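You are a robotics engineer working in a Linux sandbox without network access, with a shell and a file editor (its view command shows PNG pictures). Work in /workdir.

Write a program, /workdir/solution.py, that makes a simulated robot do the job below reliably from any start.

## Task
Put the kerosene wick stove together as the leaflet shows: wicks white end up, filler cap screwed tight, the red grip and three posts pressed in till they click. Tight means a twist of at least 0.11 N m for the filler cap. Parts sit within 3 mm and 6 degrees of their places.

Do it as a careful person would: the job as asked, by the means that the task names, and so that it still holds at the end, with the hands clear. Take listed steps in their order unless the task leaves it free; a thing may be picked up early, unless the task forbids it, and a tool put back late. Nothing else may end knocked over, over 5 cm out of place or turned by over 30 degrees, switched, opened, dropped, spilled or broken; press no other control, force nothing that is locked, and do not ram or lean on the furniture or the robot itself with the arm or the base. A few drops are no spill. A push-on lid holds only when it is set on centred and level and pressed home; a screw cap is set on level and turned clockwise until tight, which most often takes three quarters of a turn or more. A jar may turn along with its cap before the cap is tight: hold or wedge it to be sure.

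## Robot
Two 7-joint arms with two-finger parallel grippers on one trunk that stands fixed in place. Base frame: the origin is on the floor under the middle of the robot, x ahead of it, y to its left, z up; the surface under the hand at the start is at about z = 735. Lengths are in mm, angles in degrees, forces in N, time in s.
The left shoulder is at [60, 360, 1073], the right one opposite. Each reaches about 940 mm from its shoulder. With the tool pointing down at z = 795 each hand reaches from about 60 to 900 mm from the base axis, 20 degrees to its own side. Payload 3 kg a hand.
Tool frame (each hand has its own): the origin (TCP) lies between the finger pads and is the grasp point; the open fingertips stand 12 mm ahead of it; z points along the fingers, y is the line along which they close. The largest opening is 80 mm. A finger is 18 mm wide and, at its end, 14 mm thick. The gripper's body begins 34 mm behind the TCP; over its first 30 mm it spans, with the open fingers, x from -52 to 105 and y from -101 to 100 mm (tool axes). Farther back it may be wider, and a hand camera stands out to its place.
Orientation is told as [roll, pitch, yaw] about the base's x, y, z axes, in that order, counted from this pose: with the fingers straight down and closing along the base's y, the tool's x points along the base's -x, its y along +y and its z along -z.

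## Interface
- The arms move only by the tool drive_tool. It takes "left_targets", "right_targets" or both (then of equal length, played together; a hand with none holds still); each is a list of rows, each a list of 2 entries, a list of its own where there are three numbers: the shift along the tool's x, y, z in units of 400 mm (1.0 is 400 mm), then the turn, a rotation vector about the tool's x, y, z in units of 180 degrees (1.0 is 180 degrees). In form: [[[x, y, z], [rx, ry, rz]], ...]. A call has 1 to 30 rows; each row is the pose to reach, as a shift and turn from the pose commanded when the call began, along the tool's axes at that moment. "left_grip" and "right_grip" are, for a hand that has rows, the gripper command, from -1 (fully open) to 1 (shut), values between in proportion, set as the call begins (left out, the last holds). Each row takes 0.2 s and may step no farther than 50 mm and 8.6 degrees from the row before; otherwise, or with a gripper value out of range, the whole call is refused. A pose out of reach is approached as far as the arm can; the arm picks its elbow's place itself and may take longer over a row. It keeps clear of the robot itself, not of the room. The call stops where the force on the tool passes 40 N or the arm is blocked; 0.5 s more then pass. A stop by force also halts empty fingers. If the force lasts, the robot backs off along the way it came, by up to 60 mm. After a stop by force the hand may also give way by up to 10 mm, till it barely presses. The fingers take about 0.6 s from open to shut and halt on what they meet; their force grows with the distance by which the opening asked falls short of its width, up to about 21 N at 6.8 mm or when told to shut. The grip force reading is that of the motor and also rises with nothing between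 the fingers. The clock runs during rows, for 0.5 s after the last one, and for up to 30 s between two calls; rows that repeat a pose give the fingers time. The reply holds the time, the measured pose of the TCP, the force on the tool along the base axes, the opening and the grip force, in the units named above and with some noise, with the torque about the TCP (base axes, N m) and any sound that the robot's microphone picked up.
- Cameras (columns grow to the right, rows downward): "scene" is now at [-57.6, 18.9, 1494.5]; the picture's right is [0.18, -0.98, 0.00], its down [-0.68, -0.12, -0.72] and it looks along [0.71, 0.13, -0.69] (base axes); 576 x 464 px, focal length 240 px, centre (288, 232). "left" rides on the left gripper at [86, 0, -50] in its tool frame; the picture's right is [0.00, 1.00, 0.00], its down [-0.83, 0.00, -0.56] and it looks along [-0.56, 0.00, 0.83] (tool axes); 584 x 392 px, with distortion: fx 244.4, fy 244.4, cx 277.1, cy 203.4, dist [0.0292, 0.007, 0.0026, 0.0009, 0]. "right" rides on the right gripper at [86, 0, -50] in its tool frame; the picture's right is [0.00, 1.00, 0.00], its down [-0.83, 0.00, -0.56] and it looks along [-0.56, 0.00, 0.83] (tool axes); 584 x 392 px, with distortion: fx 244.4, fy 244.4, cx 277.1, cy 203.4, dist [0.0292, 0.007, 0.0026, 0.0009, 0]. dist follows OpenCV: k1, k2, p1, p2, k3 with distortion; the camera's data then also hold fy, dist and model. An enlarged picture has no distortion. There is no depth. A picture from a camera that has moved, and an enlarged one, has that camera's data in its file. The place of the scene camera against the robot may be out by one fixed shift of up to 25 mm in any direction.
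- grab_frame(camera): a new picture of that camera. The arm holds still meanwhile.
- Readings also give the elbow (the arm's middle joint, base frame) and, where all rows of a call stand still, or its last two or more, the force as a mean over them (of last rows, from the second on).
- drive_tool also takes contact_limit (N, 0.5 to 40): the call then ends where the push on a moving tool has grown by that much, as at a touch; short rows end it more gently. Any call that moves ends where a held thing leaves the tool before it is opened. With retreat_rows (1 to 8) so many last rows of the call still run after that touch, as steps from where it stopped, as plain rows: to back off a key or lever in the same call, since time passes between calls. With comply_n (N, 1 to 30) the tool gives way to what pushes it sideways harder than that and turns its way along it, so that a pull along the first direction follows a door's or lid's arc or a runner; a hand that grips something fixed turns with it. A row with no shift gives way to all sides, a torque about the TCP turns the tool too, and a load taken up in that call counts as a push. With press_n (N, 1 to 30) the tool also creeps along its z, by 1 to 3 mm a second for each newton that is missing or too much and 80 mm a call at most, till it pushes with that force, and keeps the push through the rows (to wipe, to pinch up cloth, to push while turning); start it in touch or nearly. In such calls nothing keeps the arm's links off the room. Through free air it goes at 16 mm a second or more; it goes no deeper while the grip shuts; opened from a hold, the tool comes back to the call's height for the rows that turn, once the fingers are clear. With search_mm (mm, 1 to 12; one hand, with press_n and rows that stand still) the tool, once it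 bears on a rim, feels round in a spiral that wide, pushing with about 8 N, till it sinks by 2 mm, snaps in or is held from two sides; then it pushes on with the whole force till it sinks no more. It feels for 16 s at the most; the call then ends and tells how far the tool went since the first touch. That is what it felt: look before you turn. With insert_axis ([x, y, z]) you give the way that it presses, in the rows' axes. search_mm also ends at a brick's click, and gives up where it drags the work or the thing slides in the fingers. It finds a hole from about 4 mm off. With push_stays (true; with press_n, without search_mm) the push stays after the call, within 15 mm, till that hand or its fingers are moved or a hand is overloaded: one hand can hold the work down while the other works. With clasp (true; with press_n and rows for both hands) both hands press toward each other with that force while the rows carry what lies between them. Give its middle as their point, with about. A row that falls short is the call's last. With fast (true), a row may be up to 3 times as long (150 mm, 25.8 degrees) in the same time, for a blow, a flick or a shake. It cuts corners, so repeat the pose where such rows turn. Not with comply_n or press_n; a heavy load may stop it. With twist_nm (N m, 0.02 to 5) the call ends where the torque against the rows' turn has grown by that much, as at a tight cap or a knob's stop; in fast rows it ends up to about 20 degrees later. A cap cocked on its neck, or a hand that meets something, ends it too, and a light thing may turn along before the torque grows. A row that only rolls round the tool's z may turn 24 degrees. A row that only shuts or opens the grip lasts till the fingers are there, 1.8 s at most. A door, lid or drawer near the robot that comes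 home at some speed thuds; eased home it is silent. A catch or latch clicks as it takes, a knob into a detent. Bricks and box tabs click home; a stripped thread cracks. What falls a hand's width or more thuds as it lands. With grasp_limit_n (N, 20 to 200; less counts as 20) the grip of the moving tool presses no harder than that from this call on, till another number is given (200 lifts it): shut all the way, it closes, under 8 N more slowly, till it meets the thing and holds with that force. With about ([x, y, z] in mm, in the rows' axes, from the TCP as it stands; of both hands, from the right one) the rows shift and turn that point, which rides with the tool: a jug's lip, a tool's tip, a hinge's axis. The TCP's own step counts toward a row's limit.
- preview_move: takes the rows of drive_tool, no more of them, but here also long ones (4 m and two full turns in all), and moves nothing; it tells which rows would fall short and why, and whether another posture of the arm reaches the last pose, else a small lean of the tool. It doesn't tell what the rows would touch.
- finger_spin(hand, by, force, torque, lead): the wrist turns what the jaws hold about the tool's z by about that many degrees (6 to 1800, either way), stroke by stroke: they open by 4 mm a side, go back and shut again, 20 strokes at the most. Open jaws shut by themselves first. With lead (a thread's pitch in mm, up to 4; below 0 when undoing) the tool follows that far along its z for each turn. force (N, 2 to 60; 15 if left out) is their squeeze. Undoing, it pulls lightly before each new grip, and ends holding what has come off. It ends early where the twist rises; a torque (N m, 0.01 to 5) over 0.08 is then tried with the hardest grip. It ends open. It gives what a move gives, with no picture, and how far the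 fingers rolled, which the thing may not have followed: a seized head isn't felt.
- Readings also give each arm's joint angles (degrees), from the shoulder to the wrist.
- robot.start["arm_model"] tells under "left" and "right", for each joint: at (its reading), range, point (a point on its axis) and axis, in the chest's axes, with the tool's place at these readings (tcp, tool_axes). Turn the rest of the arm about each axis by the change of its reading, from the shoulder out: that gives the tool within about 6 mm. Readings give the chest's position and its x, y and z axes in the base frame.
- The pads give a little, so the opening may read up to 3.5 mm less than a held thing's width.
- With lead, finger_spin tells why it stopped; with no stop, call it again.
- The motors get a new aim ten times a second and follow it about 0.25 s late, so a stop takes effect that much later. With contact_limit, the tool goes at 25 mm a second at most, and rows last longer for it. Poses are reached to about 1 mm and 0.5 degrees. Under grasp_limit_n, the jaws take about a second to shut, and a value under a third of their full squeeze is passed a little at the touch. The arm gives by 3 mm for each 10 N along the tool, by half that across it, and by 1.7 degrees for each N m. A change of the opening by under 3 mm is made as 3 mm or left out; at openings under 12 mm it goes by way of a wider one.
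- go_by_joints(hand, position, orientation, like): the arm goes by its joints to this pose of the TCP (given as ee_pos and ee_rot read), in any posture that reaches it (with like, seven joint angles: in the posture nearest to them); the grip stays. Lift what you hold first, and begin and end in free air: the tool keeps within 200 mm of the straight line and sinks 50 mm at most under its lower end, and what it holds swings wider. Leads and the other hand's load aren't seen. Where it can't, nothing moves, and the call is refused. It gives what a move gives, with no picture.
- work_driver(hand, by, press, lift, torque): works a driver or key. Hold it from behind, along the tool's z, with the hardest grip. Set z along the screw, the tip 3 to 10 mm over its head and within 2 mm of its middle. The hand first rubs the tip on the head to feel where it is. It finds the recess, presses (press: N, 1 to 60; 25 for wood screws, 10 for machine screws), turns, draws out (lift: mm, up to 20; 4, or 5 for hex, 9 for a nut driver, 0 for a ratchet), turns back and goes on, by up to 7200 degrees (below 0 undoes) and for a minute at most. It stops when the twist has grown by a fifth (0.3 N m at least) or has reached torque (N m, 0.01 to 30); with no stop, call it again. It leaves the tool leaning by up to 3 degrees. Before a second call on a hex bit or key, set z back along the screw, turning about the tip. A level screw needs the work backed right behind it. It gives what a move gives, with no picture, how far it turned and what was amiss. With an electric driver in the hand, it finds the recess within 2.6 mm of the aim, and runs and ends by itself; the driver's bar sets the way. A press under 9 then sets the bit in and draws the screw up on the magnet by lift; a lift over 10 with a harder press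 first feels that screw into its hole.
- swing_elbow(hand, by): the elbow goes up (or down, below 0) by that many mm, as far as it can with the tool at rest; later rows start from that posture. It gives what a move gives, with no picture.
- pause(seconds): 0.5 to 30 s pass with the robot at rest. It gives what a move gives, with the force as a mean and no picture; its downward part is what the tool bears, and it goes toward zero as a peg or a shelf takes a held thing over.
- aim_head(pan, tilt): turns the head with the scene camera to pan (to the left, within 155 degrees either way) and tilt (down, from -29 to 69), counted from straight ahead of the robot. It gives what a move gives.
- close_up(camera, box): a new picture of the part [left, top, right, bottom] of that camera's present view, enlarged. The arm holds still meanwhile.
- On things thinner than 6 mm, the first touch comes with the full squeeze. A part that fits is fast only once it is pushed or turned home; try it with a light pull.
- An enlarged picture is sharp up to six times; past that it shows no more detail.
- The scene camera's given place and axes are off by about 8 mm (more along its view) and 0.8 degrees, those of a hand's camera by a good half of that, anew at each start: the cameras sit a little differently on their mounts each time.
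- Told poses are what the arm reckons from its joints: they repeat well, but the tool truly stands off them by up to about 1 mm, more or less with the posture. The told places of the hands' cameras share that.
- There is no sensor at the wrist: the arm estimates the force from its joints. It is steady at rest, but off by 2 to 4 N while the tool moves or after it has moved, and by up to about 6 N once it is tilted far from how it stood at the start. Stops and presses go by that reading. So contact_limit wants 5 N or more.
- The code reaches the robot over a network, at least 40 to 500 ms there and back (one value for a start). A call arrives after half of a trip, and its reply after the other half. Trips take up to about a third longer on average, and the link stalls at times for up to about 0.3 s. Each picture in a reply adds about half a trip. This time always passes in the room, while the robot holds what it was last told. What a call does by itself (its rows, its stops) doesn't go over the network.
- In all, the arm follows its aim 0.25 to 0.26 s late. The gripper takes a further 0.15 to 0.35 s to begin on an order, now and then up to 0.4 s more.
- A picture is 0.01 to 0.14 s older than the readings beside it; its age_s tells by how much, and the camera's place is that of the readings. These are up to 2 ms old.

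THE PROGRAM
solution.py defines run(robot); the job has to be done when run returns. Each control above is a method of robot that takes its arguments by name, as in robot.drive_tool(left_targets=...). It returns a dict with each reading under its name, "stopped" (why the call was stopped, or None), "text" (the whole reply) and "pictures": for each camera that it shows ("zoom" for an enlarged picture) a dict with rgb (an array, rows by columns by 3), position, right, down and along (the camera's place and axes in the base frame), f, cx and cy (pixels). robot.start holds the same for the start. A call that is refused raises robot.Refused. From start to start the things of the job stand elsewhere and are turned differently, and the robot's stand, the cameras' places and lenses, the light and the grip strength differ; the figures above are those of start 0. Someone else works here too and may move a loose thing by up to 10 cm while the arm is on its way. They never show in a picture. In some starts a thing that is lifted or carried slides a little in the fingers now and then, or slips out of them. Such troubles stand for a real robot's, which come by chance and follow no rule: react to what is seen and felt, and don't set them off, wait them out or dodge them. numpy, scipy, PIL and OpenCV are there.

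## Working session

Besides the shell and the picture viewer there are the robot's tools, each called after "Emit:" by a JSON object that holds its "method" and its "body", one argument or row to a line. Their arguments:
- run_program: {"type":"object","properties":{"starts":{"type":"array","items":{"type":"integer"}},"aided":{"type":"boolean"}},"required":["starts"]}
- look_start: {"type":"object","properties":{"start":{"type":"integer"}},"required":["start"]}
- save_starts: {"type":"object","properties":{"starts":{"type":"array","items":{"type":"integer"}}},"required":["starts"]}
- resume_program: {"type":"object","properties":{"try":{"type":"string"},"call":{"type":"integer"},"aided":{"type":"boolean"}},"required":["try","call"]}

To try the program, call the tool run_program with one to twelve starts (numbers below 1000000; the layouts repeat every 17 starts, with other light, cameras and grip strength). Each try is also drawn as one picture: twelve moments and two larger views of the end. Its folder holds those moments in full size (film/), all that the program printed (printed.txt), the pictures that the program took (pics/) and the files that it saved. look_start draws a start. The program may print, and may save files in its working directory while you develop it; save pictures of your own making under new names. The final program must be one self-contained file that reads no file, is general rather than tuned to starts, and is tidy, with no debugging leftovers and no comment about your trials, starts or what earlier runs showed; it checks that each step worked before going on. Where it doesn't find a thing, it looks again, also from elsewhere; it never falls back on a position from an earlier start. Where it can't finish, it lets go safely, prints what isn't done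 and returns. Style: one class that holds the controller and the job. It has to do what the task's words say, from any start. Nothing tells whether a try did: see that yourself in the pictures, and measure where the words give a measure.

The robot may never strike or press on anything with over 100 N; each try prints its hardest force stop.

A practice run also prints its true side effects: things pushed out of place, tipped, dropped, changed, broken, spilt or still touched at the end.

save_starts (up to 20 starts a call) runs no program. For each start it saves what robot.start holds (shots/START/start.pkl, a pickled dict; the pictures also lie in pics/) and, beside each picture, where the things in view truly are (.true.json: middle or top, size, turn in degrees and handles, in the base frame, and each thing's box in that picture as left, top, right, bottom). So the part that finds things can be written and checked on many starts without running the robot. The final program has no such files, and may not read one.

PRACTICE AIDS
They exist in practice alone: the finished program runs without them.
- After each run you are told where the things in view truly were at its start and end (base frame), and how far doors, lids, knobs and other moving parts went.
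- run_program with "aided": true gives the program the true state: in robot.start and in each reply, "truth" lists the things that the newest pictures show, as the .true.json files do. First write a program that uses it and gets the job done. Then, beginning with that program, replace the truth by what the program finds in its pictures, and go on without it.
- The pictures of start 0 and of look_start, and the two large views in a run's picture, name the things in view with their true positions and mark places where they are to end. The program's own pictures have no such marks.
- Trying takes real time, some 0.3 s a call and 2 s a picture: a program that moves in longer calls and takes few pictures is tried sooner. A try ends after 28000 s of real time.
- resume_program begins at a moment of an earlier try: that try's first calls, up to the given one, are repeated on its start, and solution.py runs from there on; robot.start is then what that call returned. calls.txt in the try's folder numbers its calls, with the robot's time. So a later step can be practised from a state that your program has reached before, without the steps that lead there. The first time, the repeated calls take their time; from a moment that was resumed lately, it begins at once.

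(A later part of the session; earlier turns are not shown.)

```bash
            seen = make(thing.kind, thing.pose)
            for span, step, yaws in ((22, 2, [0]), (2, 0.7, range(-3, 4))):
                x, y, yaw = grid(spread(-span, span, step), spread(-span, span, step), yaws).T
                poses = motion(np.c_[x, y, 0 * x]) @ seen.pose @ turn(Z, yaw)
                seen.pose = poses[np.argmax(edge_share(seen.form, poses, [view], step / 2.5))]
            adjust([seen], [doubt(seen, (5, 5, 5), (1, 1, 2))], [view], [], (2, 1.2, 0.8))
            if evidence(seen, [view])[0] > 0.45:
                views.append(view)
                first.append((0, view, match(seen, view, [], 0.8)))
        if len(views) < 3:
            raise RuntimeError(f"the {thing.kind} can't be seen well")
        adjust([thing], [standing(thing, 20)], views, [], (0.8, 1.2, 0.9, 0.8), self.mounts, first)
        return views

    def find_landmark(self, kind, hand, expected, span):
        """Finds the tank or the racks roughly, with a camera that isn't calibrated yet."""
        self.use(hand)
        places = grid(spread(-span, span, 5), spread(-span, span, 5), [0]) + expected
        for aside, heading in ((0, 0), (120, 0), (-120, 0), (0, 40), (0, -40)):
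            views = self.look(expected + aside * Y, heading, 30, 400)
            for pose in candidates(SHAPES[kind], places, [0], views, 3, self.random):
                thing = make(kind, pose)
                adjust([thing], [doubt(thing, (5, 5, 5), (1, 1, 3))], views, [], (2, 1.2))
                share, seen = evidence(thing, views)
                if share > 0.5 and seen > 0.4:
                    return make(kind, motion([*spot(thing.pose)[:2], BOARD])
                                @ turn(Z, bearing(thing.pose[:, 0])))
        raise RuntimeError(f"the {kind} can't be found")

    def survey(self):
        """Calibrates both cameras and finds all that is on the table."""
        self.hand = "right"
        self.stove = tank = self.find_landmark("tank", "left", np.array([850, 130, BOARD]), 250)
        self.fixtures = [make("bench", motion(spot(tank.pose) - 62 * X))]
        views = self.calibrate(tank, spot(tank.pose) + 60 * Z, [
            (0, 35, 340, 170), (0, 35, 210, 150), (-80, 30, 260, 150), (80, 30, 260, 150),
            (-160, 15, 240, 150)])
        views += self.sweep_bench(["left"], 0, 20)
        racks = self.find_landmark("racks", "right", spot(self.fixtures[0].pose) + RACKS, 140)
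        views += self.calibrate(racks, spot(racks.pose) + (20, 0, 15), [
            (0, 10, 330, 260), (0, 35, 240, 260), (-85, 22, 270, 260), (85, 22, 270, 260),
            (170, 15, 280, 260)])
        self.fixtures = [racks, make("bench", racks.pose @ motion(-RACKS))]
        views += self.sweep_bench(["right"], 0, 20)
        self.recognise(views)
        things = [tank, racks, *self.loose]
        doubts = [standing(thing, 5) if is_upright(thing) else doubt(thing, (2, 2, 2), (5, 5, 5))
                  for thing in things]
        adjust(things, doubts, views, things, (1.5, 1), self.mounts)
        self.fixtures[1].pose = racks.pose @ motion(-RACKS)
        self.find_lost(views)

    def sweep_bench(self, hands, heading, slant):
        views = []
        for hand in [self.hand] if self.held else hands:
            self.use(hand)
            for y in (360, 200, 40) if hand == "left" else (-90, -240, -390):
                views += self.look(spot(self.fixtures[-1].pose) + (-50, y, 0), heading, slant, 340)
        return views

    def find_lost(self, views=()):
        """Looks for all that is lost: round where it was, and then everywhere from new sides."""
        views, hands = list(views), sorted(SHOULDERS, key=lambda hand: hand != self.hand)
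        for turn_of_search in range(6):
            if not self.lost:
                return
            last = self.lost[0].pose
            if last is not None and turn_of_search in (0, 1, 4):
                place = np.array([*spot(last)[:2], BOARD + 20])
                if not self.held:
                    self.use(min(hands, key=lambda h: length(place - SHOULDERS[h])
                                 - 120 * (h == self.hand)))
                sides = [(0, 12), (-75, 25), (75, 25)] if turn_of_search != 1 else [
                    (0, 40), (180, 12), (-130, 20), (130, 20)]
                for heading, slant in sides:
                    views += self.look(place, heading, slant, 300)
            else:
                place = None
                views = views[-12:] + self.sweep_bench(
                    hands, *[(50, 25), (-50, 25), (0, 5), (0, 40)][turn_of_search % 4])
            self.check_loose(views[-3:])
            self.recognise(views, place)
        if self.lost:
            raise LookupError(f"the {self.lost[0].kind} can't be found")

    def recognise(self, views, near=None):
        """Searches the views for the lost things, near a place or all over the table."""
        views = [hide(view, [t for t in self.things() if t.kind != "bench"]) for view in views]
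        centre, halves = spot(self.fixtures[-1].pose) - 20 * X, (215, 560)
        if near is not None:
            centre, halves = near, (190, 190)
        for kind in sorted({thing.kind for thing in self.lost}, key=lambda k: -len(SHAPES[k].skin)):
            for tilts in ([0], [20, 45, 70, 90, 180] if SHAPES[kind].paint else [90]):
                wanted = [thing for thing in self.lost if thing.kind == kind]
                if not wanted:
                    break
                form = wanted[0].form
                grounds = ground_points(self.things(), centre, halves, 3 + form.radius / 20)
                if kind in ("red grip", "filler cap", "spreader"):
                    tilts = [0, 45, 90, 180]
                found = [SimpleNamespace(kind=kind, form=form, pose=pose) for pose in candidates(
                    form, grounds, tilts, views, len(wanted) + 2, self.random)]
                for thing in found:
                    adjust([thing], [doubt(thing, (3, 3, 3), (8, 8, 8))], views, [], (1.5, 1))
                for thing in sorted(found, key=lambda thing: -belief(thing, views)):
                    if wanted and belief(thing, views) > 0.45 and not any(
                            overlap(thing, other) for other in self.loose):
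                        self.restore(wanted.pop(), thing.pose)
                        views = [hide(view, [thing]) for view in views]

    def restore(self, thing, pose):
        thing.pose = pose
        self.lost = [other for other in self.lost if other is not thing]
        if is_upright(thing):
            thing.pose = levelled(thing)
        if thing is not self.stove:
            self.loose.append(thing)

    def check_loose(self, views):
        """Notices loose parts that are no longer where they were."""
        for part in self.loose:
            share, seen = evidence(part, views, self.things() + [self.held] * bool(self.held), 2)
            if seen > 0.5 and share < 0.3:
                self.lose(part)

    def refit(self, thing, view):
        """Corrects a thing's pose from a close view and tells the correction."""
        before, others = thing.pose, self.things() + [self.held] * bool(self.held)
        known = standing(thing, 3) if thing is self.stove else doubt(thing, (2, 2, 0.3), (1, 1, 8))
        adjust([thing], [known], [view], others, (3, 1.5, 0.8))
        share, seen = evidence(thing, [view], others, 0.5)
        if share < 0.45 or seen < 0.08:
            thing.pose = before
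            self.lose(thing)
            raise RuntimeError(f"the {thing.kind} isn't where it was expected")
        return thing.pose @ inverse(before)

    def refit_held(self, view):
        """Finds out how the part sits between the fingers now."""
        part, tool = self.held, self.tool()
        part.pose = tool @ part.in_hand
        known = doubt(part, (0.5, 0.3, 0.5), (0.5, 2, 0.5), tool)
        adjust([part], [known], [view], [], (2.5, 1.2, 0.7))
        part.in_hand = inverse(tool) @ part.pose
        return evidence(part, [view], (), 0.5)[0]

    # ---- planning

    def seat_poses(self, kind, stove):
        return np.concatenate([spun(SHAPES[kind], stove @ motion(seat)) for seat in self.seats[kind]])

    def plan(self, room, parts, targets, extra=0.0, budget=60.0):
        """The best move of one of the parts, or of the held one, to one of the target poses."""
        if self.held:
            grasp = SimpleNamespace(pose=inverse(self.held.in_hand), cost=0, least=0,
                                    opening=HOLDS[self.held.kind][0] + 12)
            move = cheapest(room, [self.hand], [grasp], None, targets, self.shunned, extra, budget)
            owners = parts
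        else:
            sources = [spun(part.form, part.pose) for part in parts]
            owners = [part for part, poses in zip(parts, sources) for _ in poses]
            move = cheapest(room, SHOULDERS, grasps_for(parts[0].kind), np.concatenate(sources),
                            targets, self.shunned, extra, budget)
        if move:
            move.part, move.to_seat = owners[move.source], True
        return move

    def plan_aside(self, parts, stove, ghosts=(), budget=60.0):
        """The best move to a free spot from which the part can get to its seat later on."""
        form, kind = parts[0].form, parts[0].kind
        room, seats = self.room(plus=ghosts), self.seat_poses(kind, stove)
        spots = [spun(form, pose) for pose in free_spots(room, form, middle(parts[0]))]
        onward = [cheapest(room, SHOULDERS, grasps_for(kind), poses, seats, [], budget=20)
                  for poses in spots]
        extra = [(move.cost if move else 40) + rank / 10
                 for rank, move in enumerate(onward) for _ in spots[rank]]
        move = spots and self.plan(self.room(), parts, np.concatenate(spots), np.array(extra), budget)
        if move:
            move.to_seat = False
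        return move or None

    def plan_next(self, kind):
        """Plans how to get a part to its seat: at once, by way of a free spot, or after
        moving something else away."""
        room, seats = self.room(), self.seat_poses(kind, self.stove.pose)
        parts = [self.held] if self.held else [part for part in self.loose if part.kind == kind]
        for group in ([part for part in parts if not is_upright(part)], parts):
            if not group:
                continue
            move = self.plan(room, group, seats)
            if not move or move.cost > 11:
                budget = move.cost - 8 if move else 39
                move = self.plan_aside(group, self.stove.pose, budget=budget) or move
            if move:
                return move
        others = [part for part in self.loose if part.kind != kind and not self.held]
        for other in sorted(others, key=lambda other: min(gap_between(other, p) for p in parts))[:4]:
            ghosts = [make("drum", part.pose) for part in parts]
            if move := self.plan_aside([other], self.stove.pose, ghosts):
                return move
        raise RuntimeError(f"there is no way to get the {kind} to its place")

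    def checked(self, planner):
        """Asks the planner till the robot agrees that the arm can follow the move."""
        for _ in range(25):
            move = planner()
            if not move:
                break
            self.use(move.hand)
            ends = [pose for pose in (move.pick, move.put) if pose is not None]
            stops = [stop for pose in ends for stop in (rise(60) @ pose, pose, rise(60) @ pose)]
            if self.in_reach(stops[:-1]):
                return move
            failed = ends[-1] if self.in_reach(stops[:2]) else ends[0]
            self.shunned.append((move.hand, failed, 15))
        raise RuntimeError("no move is within reach")

    # ---- working

    def approach(self, thing, pose, opening, room=None):
        """Looks at a thing from over a pose of the tool, corrects that pose, and goes down to it."""
        room = room or self.room()
        self.glide(room, self.above(room, pose, opening, 45), opening)
        view = self.picture()
        correction = self.refit(thing, view)
        self.check_loose([view])
        if self.lost:
            raise RuntimeError(f"the {self.lost[0].kind} has moved")
        pose = correction @ pose
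        if not np.isfinite(tool_costs(self.room(), self.hand, pose[None], opening, slack=True)[0]):
            raise RuntimeError(f"there is no room for the hand at the {thing.kind}")
        if self.lower(pose) > 2.5:
            self.shunned.append((self.hand, pose, 5))
            raise RuntimeError(f"the hand met something at the {thing.kind}")
        return pose

    def leave(self, opening):
        """Lets go, rises and looks back."""
        self.held = None
        self.set_fingers(opening)
        clear = self.above(self.room(), self.tool(), opening, 45)
        self.travel(paced(partial(line, self.tool(), clear), 20))
        return self.picture()

    def pick(self, move):
        part, opening = move.part, move.grasp.opening
        pose = self.approach(part, move.pick, opening)
        miss = spot(inverse(self.tool()) @ pose) * (1, 0, 1)
        self.set_fingers(0)
        if not self.holds(part.kind):
            self.set_fingers(opening)
            self.shunned.append((self.hand, pose, 5))
            self.lose(part)
            raise RuntimeError(f"the fingers missed the {part.kind}")
        part.in_hand, part.misses = motion(miss) @ inverse(move.grasp.pose), 0
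        self.held, self.loose = part, [other for other in self.loose if other is not part]

    def put(self, move):
        part, opening, room, target = self.held, move.grasp.opening, self.room(), move.target
        self.glide(room, self.above(room, target @ inverse(part.in_hand), opening))
        view = self.picture()
        self.refit_held(view)
        if move.to_seat:
            target = self.refit(self.stove, view) @ target
        self.check_loose([view])
        if self.lost:
            raise RuntimeError(f"the {self.lost[0].kind} has moved")
        pose = target @ inverse(part.in_hand)
        if not np.isfinite(tool_costs(self.room(), self.hand, pose[None], opening, slack=True)[0]):
            raise RuntimeError(f"there is no room to set the {part.kind} down")
        self.heard = ""
        gap = self.lower(rise(-1.5) @ pose) - 1.5
        if gap > 4.5 and move.to_seat:
            self.press(8, search_mm=4)
            gap = spot(self.tool())[2] - spot(pose)[2]
        if gap > 4.5:
            self.shunned.append((self.hand, pose, 4))
            raise RuntimeError(f"the {part.kind} doesn't go down")
        part.pose, part.fast = target, "snap" in self.heard
        self.loose.append(part)
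        self.refit(part, self.leave(opening))

    def seat_under(self, part):
        """The open seat that a part sits in, if any."""
        local = inverse(self.stove.pose) @ part.pose
        for seat in self.seats[part.kind]:
            miss = spot(local @ rise(part.form.height / 3)) - part.form.height / 3 * Z - seat
            turned = abs(wrap(3 * bearing(local[:, 0]))) / 3 if part.form.period else 0
            if length(miss[:2]) < 2.8 and abs(miss[2]) < 4.8 and angle(axis_of(local), Z) + turned < 6:
                return seat
        return None

    def accept(self, part, seat):
        """From now on the part counts as a piece of the stove."""
        self.seats[part.kind] = [other for other in self.seats[part.kind] if other is not seat]
        self.loose = [other for other in self.loose if other is not part]
        if part.kind == "filler cap":
            seat = seat - 4.5 * Z
        self.fitted.append((part.kind, seat))
        self.stove.form = shape([self.stove.form, shifted(part.form, seat)], period=360)

    def fasten(self, part, seat):
        """Screws the cap tight, or presses the grip or a post in till it clicks."""
        room, poses = self.room(), spun(part.form, self.stove.pose @ motion(seat))
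        move = self.checked(lambda: cheapest(room, SHOULDERS, fastening_grasps(part.kind), None,
                                             poses, self.shunned))
        pose = self.approach(self.stove, move.put, move.grasp.opening)
        self.heard = ""
        if part.kind == "filler cap":
            for by in (720, 360, 360, 360, 360):
                self.call("finger_spin", hand=self.hand, by=by, force=20, torque=0.18, lead=1.5)
                part.fast = "rose to the torque" in self.heard
                if part.fast:
                    break
                sunk = spot(pose)[2] - spot(self.tool())[2]
                self.drive(rise([max(sunk - 3.2, 0)]) @ self.tool())
        else:
            self.set_fingers(0)
            for force in (24, 30):
                if "snap" not in self.heard:
                    self.press(force)
            part.fast = "snap" in self.heard
        if part.kind == "red grip":
            self.drive(rise([6]) @ self.tool())
        view = self.leave(max(move.grasp.opening, int(self.reading("opening"))))
        if not part.fast:
            raise RuntimeError(f"the {part.kind} isn't fast")
        self.accept(part, seat)
        self.refit(self.stove, view)

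    def choose_goal(self):
        """A place on the board for the stove that both arms reach, with little in the way."""
        racks, bench = self.fixtures
        places = carry(bench.pose, grid(range(-58, 63, 6), range(-48, 49, 8), [0]))
        far = {hand: length((places - shoulder)[:, :2]) for hand, shoulder in SHOULDERS.items()}
        costs = (0.4 * np.maximum(far["left"] - 690, 0) + 0.25 * np.maximum(far["right"] - 750, 0)
                 + 0.03 * length(places - spot(self.stove.pose)))
        for k, place in enumerate(places):
            costs[k] += 1000 * (self.gap_to_track(racks, place) < 6)
            for part in self.loose:
                gap = self.gap_to_track(part, place)
                costs[k] += (4 + part.form.radius / 4) * (gap < 10) + 2 * ramp(gap, 30, 10)
        return places[np.argmin(costs)]

    def gap_to_track(self, thing, goal):
        """How near the stove comes to a thing when it slides to the goal."""
        track = np.linspace(spot(self.stove.pose), goal, 12)[2:, None, :2]
        return length(carry(thing.pose, thing.form.hull)[:, :2] - track).min() - 106

    def bring_stove_near(self):
        """Moves one thing out of the stove's way or, if there is none, slides it to its goal."""
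        shift = self.goal - spot(self.stove.pose)
        in_way = [part for part in self.loose if self.gap_to_track(part, self.goal) < 10]
        if in_way or self.held:
            ghosts = [make("tank", motion(share * shift) @ self.stove.pose) for share in (0.5, 1)]
            moves = (self.plan_aside([part], ghosts[-1].pose, ghosts)
                     for part in ([self.held] if self.held else in_way))
            self.carry_out(self.checked(lambda: next(filter(None, moves), None)))
            return
        kind, offset = next((fit for fit in self.fitted if fit[0] == "filler cap"),
                            ("neck", NECK + 49 * Z))
        passing = [make(part.kind, motion(-share * shift) @ part.pose)
                   for part in self.loose for share in np.arange(1, 7) / 6 if part.form.height > 60]
        room, poses = self.room(plus=passing), spun(SHAPES[kind], self.stove.pose @ motion(offset))
        move = self.checked(lambda: cheapest(room, SHOULDERS, grasps_for(kind), None, poses,
                                             self.shunned))
        self.approach(self.stove, move.put, move.grasp.opening)
        self.set_fingers(0)
        start = self.tool()
        if self.holds(kind):
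            self.drive(paced(partial(line, start, motion(shift) @ start), 12), contact_limit=20)
            self.stove.pose = motion((spot(self.tool()) - spot(start)) * (1, 1, 0)) @ self.stove.pose
        self.refit(self.stove, self.leave(move.grasp.opening))
        if length(self.goal - spot(self.stove.pose)) > 30:
            raise RuntimeError("the stove doesn't slide")

    def carry_out(self, move):
        if not self.held:
            self.pick(move)
        self.put(move)

    def step(self, kind):
        """Does the next thing that is needed to fit the parts of a kind."""
        if self.lost:
            self.find_lost()
            return
        for part in [part for part in self.loose if part.kind == kind]:
            seat = self.seat_under(part)
            if seat is not None:
                if kind in FASTENED and not getattr(part, "fast", False):
                    self.fasten(part, seat)
                else:
                    self.accept(part, seat)
                self.shunned = []
                return
        if length(self.goal - spot(self.stove.pose)) > 30:
            self.bring_stove_near()
        else:
            self.carry_out(self.checked(lambda: self.plan_next(kind)))

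    def assemble(self):
        self.survey()
        self.goal = self.choose_goal()
        for kind, seats in SEATS.items():
            trouble = None
            for _ in range(14 + 6 * len(seats)):
                if self.seats[kind]:
                    try:
                        self.step(kind)
                    except (RuntimeError, self.robot.Refused) as setback:
                        trouble = setback
            if self.seats[kind]:
                raise RuntimeError(trouble or f"the {kind} doesn't get to its place")

    def let_go(self):
        """Sets down whatever is still in the hand, and takes both hands away."""
        if self.held:
            with suppress(RuntimeError, self.robot.Refused):
                self.put(self.checked(lambda: self.plan_aside([self.held], self.stove.pose)))
        if self.held:
            with suppress(RuntimeError, self.robot.Refused):
                self.lower(rise(TABLE - spot(self.tool())[2]) @ self.tool())
                self.leave(HOLDS[self.held.kind][0] + 12)
        for self.hand in sorted(SHOULDERS, key=lambda hand: hand != self.hand):
            with suppress(RuntimeError, self.robot.Refused):
                self.park()

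    def run(self):
        try:
            self.assemble()
            print("The stove is put together.")
        except (RuntimeError, LookupError, self.robot.Refused) as trouble:
            print(f"Stopped: {trouble}. Not fitted:",
                  ", ".join(f"{len(seats)} x {kind}" for kind, seats in self.seats.items() if seats))
        self.let_go()


def run(robot):
    StoveBuilder(robot).run()
E
python - <<'E'
s=open('/workdir/src/a_geo.py').read()
s=s.replace("from functools import cache","from contextlib import suppress\nfrom functools import cache, partial")
open('/workdir/src/a_geo.py','w').write(s)
s=open('/workdir/src/b_shapes.py').read()
s=s.replace('''def skin_of(things):
    return np.vstack([carry(thing.pose, thing.form.skin) for thing in things])
''','''def skin_of(things):
    return np.vstack([np.zeros((0, 3))] + [carry(thing.pose, thing.form.skin) for thing in things])


def among(thing, things):
    return any(thing is other for other in things)


def is_upright(thing):
    return angle(axis_of(thing.pose), Z) < 5


def levelled(thing):
    """The pose of an upright thing, set flat on the table or the board if it is that low."""
    level = next((z for z in (TABLE, BOARD) if abs(spot(thing.pose)[2] - z) < 3), None)
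    if level is None:
        return thing.pose
    return motion([*middle(thing)[:2], level]) @ turn(Z, bearing(thing.pose[:, 0]))


def gap_between(a, b):
    return cdist(carry(a.pose, a.form.hull), carry(b.pose, b.form.hull)).min()


def overlap(a, b):
    """Whether much of one thing would lie inside the other."""
    x, y, z = carry(inverse(b.pose) @ a.pose, a.form.hull).T
    tubes = b.form.tubes.T[..., None]
    radii = np.hypot(x - tubes[0], y - tubes[1])
    inside = (radii < tubes[4]) & (radii >= tubes[5]) & (z > tubes[2]) & (z < tubes[2] + tubes[3])
    return inside.any(0).mean() > 0.08
''')
open('/workdir/src/b_shapes.py','w').write(s)
s=open('/workdir/src/a_geo.py').read()
s=s.replace("from scipy.spatial.transform","from scipy.spatial.distance import cdist\nfrom scipy.spatial.transform")
open('/workdir/src/a_geo.py','w').write(s)
s=open('/workdir/src/c_vision.py').read()
s=s.replace('''def adjust(''','''def standing(thing, shift):
    return doubt(thing, (shift, shift, 0.01), (0.01, 0.01, 10))


def adjust(''')
s=s.replace('''def match(thing''','''def belief(thing, views):
    share, seen = evidence(thing, views)
    return share * seen / (seen + 0.4)


def match(thing''')
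s=s.replace("edge_share(form, poses, views, 1.2 +","edge_share(form, poses, views, 1.2 +")
s=s.replace('''    def best(trials, blur):
        flat = trials.reshape(-1, 4, 4)
        scores = edge_share(form, flat, views, blur, 100)''','''    def best(trials, blur, most=None):
        flat = trials.reshape(-1, 4, 4)
        scores = edge_share(form, flat, views, blur, most)''').replace("best(poses[:, None] @ changes, 0.6 * scale)","best(poses[:, None] @ changes, 0.6 * scale, 100)").replace("np.arange(0, form.period, 2)), scale)","np.arange(0, form.period, 2)), 0.6 * scale)")
s+='''

def candidates(form, grounds, tilts, views, count, random):
    """So many well matched poses of a thing for each of the tilts."""
    poses = np.concatenate([guesses(form, grounds, tilt, views, count) for tilt in tilts])
    return polish(form, poses, views, random) if len(poses) and views else []
'''
open('/workdir/src/c_vision.py','w').write(s)
s=open('/workdir/src/d_plan.py').read()
s=s.replace('''def headroom(''','''def ground_points(things, centre, halves, step):
    """Points round a centre at each height that something may rest on there."""
    places = centre[:2] + grid(*(spread(-half, half, step) for half in halves))
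    top, near = room_of(things)[1], np.ones((21, 21))
    levels = np.stack([cv2.erode(np.minimum(top, BOARD), near), cv2.dilate(np.minimum(top, BOARD), near),
                       top])[(slice(None), *cells(places))]
    keep = np.r_[[levels[0] > 0], np.diff(levels, axis=0) > 5]
    return np.vstack([np.c_[places, level][mask] for level, mask in zip(levels, keep & (levels < 900))])


def headroom(''')
a=s.index('def tool_costs'); b=s.index('@cache\ndef grasps_for')
s=s[:a]+'''def tool_costs(room, hand, poses, opening, budget=np.inf, slack=False):
    """How awkward each pose of the tool is; infinite if it is out of reach or touches something."""
    stretch, rolled = length(wrist(hand, poses)), np.abs(roll(hand, poses))
    costs = ((angle(axis_of(poses), -Z) / 22) ** 2 + 6 * ramp(stretch, 640, REACH) ** 2
             + 3 * ramp(rolled, 90, 150) ** 2)
    costs[(stretch > REACH + 5 * slack) | (rolled > 150 + 8 * slack)
          | (arm_headroom(room, hand, poses) < -5 * slack)] = np.inf
    for margin, points, least, weight in (
            (1, fingers(opening), 1 - slack, np.inf), (1 if slack else 4, BODY, 2, np.inf),
            (4, fingers(opening), 3, 3), (9, BODY, 8, 3)):
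        left = np.flatnonzero(costs < budget)
        lack = ramp(headroom(room[margin], poses[left], points), least, least - 3)
        costs[left[lack > 0]] += weight * lack[lack > 0]
    return costs


'''+s[b:]
open('/workdir/src/d_plan.py','w').write(s)
E
cat > dev/wrap.py <<'E'


# ---- dev wrapper
import sys as _sys, time as _time, pickle as _pickle, traceback as _tb, os as _os, resource as _res
_sys.path.insert(0,'/workdir/dev')
cv2.setNumThreads(1)
np.set_printoptions(precision=1,suppress=True,linewidth=200)
_log=None; _B=None; _depth=[0]
def _p(*a):
    print('%5.0f %4.0f'%(_B.reply.get('time_s',0) if _B else 0,_time.process_time()),' '*_depth[0],*a,file=_log,flush=True)
def _ps(p):
    if p is None: return '-'
    return '[%.1f %.1f %.1f|t%.0f@%.0f]'%(*spot(p),angle(axis_of(p),Z),bearing(axis_of(p)))
def _ts(p,h):
    if p is None: return '-'
    return '[%.0f %.0f %.0f|t%.0f@%.0f r%.0f s%.0f]'%(*spot(p),angle(axis_of(p),-Z),bearing(axis_of(p)),roll(h,p),length(wrist(h,p)))
def _snap(b):
    f=lambda t:(t.kind,None if t.pose is None else t.pose.copy(),getattr(t,'in_hand',None))
    return dict(hand=b.hand,stove=b.stove and f(b.stove),fixtures=[f(t) for t in b.fixtures],loose=[f(t) for t in b.loose],lost=[f(t) for t in b.lost],held=b.held and f(b.held),fitted=list(b.fitted),mounts=dict(b.mounts),goal=b.goal)
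def _trace(name,before=None,after=None):
    f=getattr(StoveBuilder,name)
    def g(self,*a,**k):
        c=before and before(self,*a,**k)
        if isinstance(c,str): _p(name,c)
        _depth[0]+=1
        try: r=f(self,*a,**k)
        except Exception as e:
            if not hasattr(e,'_s'): e._s=1; _p('!!',name,repr(e))
            raise
        finally: _depth[0]-=1
        if after:
            m=after(self,r,c,*a,**k)
            if m: _p(name,m)
        return r
    setattr(StoveBuilder,name,g)
_n=[0]; _st=[]
def _call_after(s,r,c,control,**k):
    _n[0]+=1; t=s.reply['text']; known=('time_s','left_','right_','chest','head pan','left joints','right joints')
    if control=='close_up':
        _pickle.dump(dict(n=_n[0],pic=s.reply['pictures']['zoom'],reply={k:v for k,v in s.reply.items() if k not in('pictures','text')},snap=_snap(s),where=[f.name for f in _tb.extract_stack() if f.name not in('g','run','call','picture')][-4:]),_pics); _pics.flush(); return
    x=' | '.join(l for l in t.split('\n') if not l.startswith(known) and l.strip() and not l.startswith('stopped: no'))
    x=x.replace("the force on the tool changed by as much as was asked; the commanded pose now lies on the row's line, as far along as the tool got","touch")
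    if x or control!='drive_tool' or 'press_n' in k: return '#%d %s %s %s F%s op%.1f %s'%(_n[0],control,{a:b for a,b in k.items() if a in('press_n','search_mm','by')} or '',s.reading('ee_pos'),s.reading('ft_force'),s.reading('opening'),x[:330])
_trace('call',None,_call_after)
def _delta(a,b,h=0):
    d=spot(b@rise(h))-spot(a@rise(h)); return 'd%s a%.1f'%(d,length(rotation_of(inverse(a)@b)))
_trace('refit',lambda s,t,v:(t.pose,),lambda s,r,c,t,v:'#%d %s %s %s ev%.2f/%.2f'%(_n[0],t.kind,_ps(t.pose),_delta(c[0],t.pose,t.form.height/2),*evidence(t,[v],s.things()+[s.held]*bool(s.held),.5)))
_trace('refit_held',lambda s,v:(s.held.in_hand,),lambda s,r,c,v:'#%d %s %s rot%s ev%.2f/%.2f op%.1f'%(_n[0],s.held.kind,_delta(c[0],s.held.in_hand),rotation_of(s.held.in_hand@inverse(c[0])),*evidence(s.held,[v],(),.5),s.reading('opening')))
_trace('lose',lambda s,t:'%s %s'%(t.kind,_ps(t.pose)))
_trace('restore',None,lambda s,r,c,t,p:'%s %s'%(t.kind,_ps(p)))
_trace('accept',lambda s,t,seat:'%s %s off%s'%(t.kind,seat,spot(inverse(s.stove.pose)@t.pose)-seat))
_trace('lower',None,lambda s,r,c,g:'gap %.1f err%s F%s'%(r,(spot(s.tool())-spot(g))[:2],s.reading('ft_force')))
_trace('checked',None,lambda s,m,c,p:'#%d %s %s cost%.1f grasp%s t%.0f pick%s put%s %s'%(_n[0],m.hand,m.part.kind if hasattr(m,'part') else '',m.cost,spot(m.grasp.pose),angle(axis_of(m.grasp.pose),-Z),_ts(m.pick,m.hand),_ts(m.put,m.hand),'ASIDE' if not getattr(m,'to_seat',1) else ''))
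_trace('calibrate',None,lambda s,r,c,t,*a:'%s views%d %s %s'%(t.kind,len(r),_ps(t.pose),np.r_[spot(s.mounts[s.hand]),10*rotation_of(s.mounts[s.hand])]))
_trace('find_landmark',None,lambda s,r,c,*a:'%s yaw%.1f'%(_ps(r.pose),bearing(r.pose[:,0])))
_trace('survey',None,lambda s,r,c:'%s'%[np.r_[spot(m),10*rotation_of(m)] for m in s.mounts.values()])
_trace('choose_goal',None,lambda s,r,c:'%s rel%s'%(r,r-spot(s.fixtures[-1].pose)))
_trace('recognise',lambda s,v,near=None:'#%d views%d near%s lost%s'%(_n[0],len(v),near,[t.kind for t in s.lost][:4]))
for _m in ('step','pick','put','fasten','travel','approach','bring_stove_near'): _trace(_m)
class _Proxy:
    def __init__(s,r): s.r=r
    def __getattr__(s,n): return getattr(s.r,n)
    def preview_move(s,**k):
        _n[0]+=1
        try: a=s.r.preview_move(**k)
        except Exception as e: _p('preview refused',e); raise
        if 'every row is in reach' not in a['text']: _p('preview',len(list(k.values())[0]),a['text'][:260].replace('\n',' | '))
        return a
def run(robot):
    global _log,_B,_pics
    _log=open('log.txt','w'); _pics=open('views.pkl','wb'); t0=_time.time()
    _B=StoveBuilder(_Proxy(robot))
    if DEV_STOP:
        try: eval(DEV_STOP)
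        except Exception: _p(_tb.format_exc())
    else:
        try: _B.run()
        except Exception: _p(_tb.format_exc()); print(_tb.format_exc()[-600:])
    _pickle.dump(dict(n=-1,snap=_snap(_B)),_pics); _pics.close()
    _p('END',[(k,len(v)) for k,v in _B.seats.items() if v],'real %.0f mem %d'%(_time.time()-t0,_res.getrusage(0).ru_maxrss/1024))
E
cat > dev/build.sh <<'E'
#!/bin/bash
cd /workdir; cat src/a_geo.py src/b_shapes.py src/c_vision.py src/d_plan.py src/e_robot.py > tmp/core.py
if [ "$1" = final ]; then cp tmp/core.py solution.py; else (cat tmp/core.py dev/wrap.py; echo "DEV_STOP='$1'") > solution.py; fi
python -m py_compile solution.py && wc -l tmp/core.py; python -m pyflakes tmp/core.py 2>/dev/null
E
chmod +x dev/build.sh; dev/build.sh "_B.survey()"
```

```text
1427 tmp/core.py
```

Emit:
{"method": "run_program", "body": {
  "starts": [6,12]
}}

```text
start 6: the program ran to its end; ended at 9 s after 4 calls; force stops 0; side effects: none; picture: runs/016_start6/film.png
truly, at the start (base frame, mm): wick tube middle [575.0, -104.0, 754.0], turned 159.0 degrees; wick tube middle [642.0, -129.0, 770.0], turned 3.0 degrees; wick tube middle [747.0, -68.0, 770.0], turned -9.0 degrees; wick tube middle [656.0, -74.0, 770.0], turned 102.0 degrees; wick tube middle [668.0, -315.0, 747.0], turned 53.0 degrees; wick tube middle [648.0, -170.0, 770.0], turned -69.0 degrees; narrow pierced sleeve middle [757.0, 330.0, 789.0], turned -90.0 degrees; wide pierced sleeve middle [837.0, -258.0, 792.0], turned -50.0 degrees; burner drum middle [834.0, -94.0, 801.0], turned -92.0 degrees; flame spreader middle [660.0, 325.0, 760.0], turned 87.0 degrees; pan support middle [631.0, 504.0, 757.0], turned 94.0 degrees; filler cap middle [628.0, 217.0,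 756.0], turned 35.0 degrees; wick raiser grip middle [566.0, 165.0, 747.0], turned 82.0 degrees; stove post middle [677.0, -125.0, 814.0], turned -90.0 degrees; stove post middle [677.0, -170.0, 814.0], turned -90.0 degrees; stove post middle [677.0, -215.0, 814.0], turned -90.0 degrees
truly, at the end (base frame, mm): wick tube middle [575.0, -104.0, 754.0], turned 159.0 degrees; wick tube middle [642.0, -129.0, 770.0], turned 3.0 degrees; wick tube middle [747.0, -68.0, 770.0], turned -9.0 degrees; wick tube middle [656.0, -74.0, 770.0], turned 102.0 degrees; wick tube middle [668.0, -315.0, 747.0], turned 53.0 degrees; wick tube middle [648.0, -170.0, 770.0], turned -69.0 degrees; narrow pierced sleeve middle [757.0, 330.0, 789.0], turned -90.0 degrees; wide pierced sleeve middle [837.0, -258.0, 792.0], turned -50.0 degrees; burner drum middle [834.0, -94.0, 801.0], turned -92.0 degrees; flame spreader middle [660.0, 325.0, 760.0], turned 87.0 degrees; pan support middle [631.0, 504.0, 757.0], turned 94.0 degrees; filler cap middle [628.0, 217.0, 756.0], turned 35.0 degrees; wick raiser grip middle [566.0, 165.0, 747.0], turned 82.0 degrees; stove post middle [677.0, -125.0, 814.0], turned -90.0 degrees; stove post middle [677.0, -170.0, 814.0], turned -90.0 degrees; stove post middle [677.0, -215.0, 814.0], turned -90.0 degrees

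start 12: the program ran to its end; ended at 9 s after 4 calls; force stops 0; side effects: none; picture: runs/016_start12/film.png
truly, at the start (base frame, mm): wick tube middle [664.0, -41.0, 770.0], turned -139.0 degrees; wick tube middle [549.0, -36.0, 741.0], turned -89.0 degrees; wick tube middle [548.0, 26.0, 741.0], turned -91.0 degrees; wick tube middle [682.0, -14.0, 770.0], turned -2.0 degrees; wick tube middle [739.0, -173.0, 770.0], turned 55.0 degrees; wick tube middle [701.0, -196.0, 770.0], turned -15.0 degrees; narrow pierced sleeve middle [732.0, 412.0, 789.0], turned 23.0 degrees; wide pierced sleeve middle [827.0, -271.0, 789.0], turned 70.0 degrees; burner drum middle [792.0, -25.0, 801.0], turned -90.0 degrees; flame spreader middle [612.0, 365.0, 760.0], turned -162.0 degrees; pan support middle [634.0, 561.0, 757.0], turned -89.0 degrees; filler cap middle [611.0, 231.0, 756.0], turned -179.0 degrees; wick raiser grip middle [560.0, 103.0, 747.0], turned 82.0 degrees; stove post middle [677.0, -75.0, 814.0], turned -90.0 degrees; stove post middle [677.0, -120.0, 814.0], turned -90.0 degrees; stove post middle [677.0, -165.0, 814.0], turned -90.0 degrees
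truly, at the end (base frame, mm): wick tube middle [664.0, -41.0, 770.0], turned -139.0 degrees; wick tube middle [549.0, -36.0, 741.0], turned -89.0 degrees; wick tube middle [548.0, 26.0, 741.0], turned -91.0 degrees; wick tube middle [682.0, -14.0, 770.0], turned -2.0 degrees; wick tube middle [739.0, -173.0, 770.0], turned 55.0 degrees; wick tube middle [701.0, -196.0, 770.0], turned -15.0 degrees; narrow pierced sleeve middle [732.0, 412.0, 789.0], turned 23.0 degrees; wide pierced sleeve middle [827.0, -271.0, 789.0], turned 70.0 degrees; burner drum middle [792.0, -25.0, 801.0], turned -90.0 degrees; flame spreader middle [612.0, 365.0, 760.0], turned -162.0 degrees; pan support middle [634.0, 561.0, 757.0], turned -89.0 degrees; filler cap middle [611.0, 231.0, 756.0], turned -179.0 degrees; wick raiser grip middle [560.0, 103.0, 747.0], turned 82.0 degrees; stove post middle [677.0, -75.0, 814.0], turned -90.0 degrees; stove post middle [677.0, -120.0, 814.0], turned -90.0 degrees; stove post middle [677.0, -165.0, 814.0], turned -90.0 degrees
```

```bash
cd /workdir; cat runs/016_start6/log.txt; wc -l src/*.py dev/*.py dev/build.sh
```

```text
    0    1    !! find_landmark KeyError('left_opening')
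    0    1  Traceback (most recent call last):
  File "solution.py", line 1501, in run
    try: eval(DEV_STOP)
         ~~~~^^^^^^^^^^
  File "<string>", line 1, in <module>
  File "solution.py", line 1453, in g
    try: r=f(self,*a,**k)
           ~^^^^^^^^^^^^^
  File "solution.py", line 1021, in survey
    self.stove = tank = self.find_landmark("tank", "left", np.array([850, 130, BOARD]), 250)
                        ~~~~~~~~~~~~~~~~~~^^^^^^^^^^^^^^^^^^^^^^^^^^^^^^^^^^^^^^^^^^^^^^^^^^
  File "solution.py", line 1453, in g
    try: r=f(self,*a,**k)
           ~^^^^^^^^^^^^^
  File "solution.py", line 1008, in find_landmark
    views = self.look(expected + aside * Y, heading, 30, 400)
  File "solution.py", line 969, in look
    view = self.picture(target, half)
  File "solution.py", line 940, in picture
    for points in (part for side in (1, -1) for part in finger(self.reading("opening"), side)):
                  ^^^^^^^^^^^^^^^^^^^^^^^^^^^^^^^^^^^^^^^^^^^^^^^^^^^^^^^^^^^^^^^^^^^^^^^^^^^^
  File "solution.py", line 940, in <genexpr>
    for points in (part for side in (1, -1) for part in finger(self.reading("opening"), side)):
                                                               ~~~~~~~~~~~~^^^^^^^^^^^
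  File "solution.py", line 804, in reading
    return np.array(self.reply[f"{self.hand}_{name}"], float)
                    ~~~~~~~~~~^^^^^^^^^^^^^^^^^^^^^^^
KeyError: 'left_opening'

    0    1  END [('red grip', 1), ('filler cap', 1), ('wick', 6), ('narrow sleeve', 1), ('wide sleeve', 1), ('drum', 1), ('spreader', 1), ('post', 3), ('pan support', 1)] real 18 mem 188
   117 src/a_geo.py
   143 src/b_shapes.py
   290 src/c_vision.py
   222 src/d_plan.py
   655 src/e_robot.py
    24 dev/ba0.py
    48 dev/ba1.py
    45 dev/collect.py
    22 dev/fitc.py
    16 dev/kin.py
    13 dev/lay.py
   111 dev/lib.py
    14 dev/mont.py
     6 dev/p0.py
    23 dev/plan_plot.py
    10 dev/sheet.py
    31 dev/show.py
    70 dev/v0.py
    26 dev/v1.py
    47 dev/v2.py
    24 dev/v3.py
     9 dev/v4.py
    42 dev/w0.py
    27 dev/w1.py
    80 dev/wrap.py
     4 dev/build.sh
  2119 total
```

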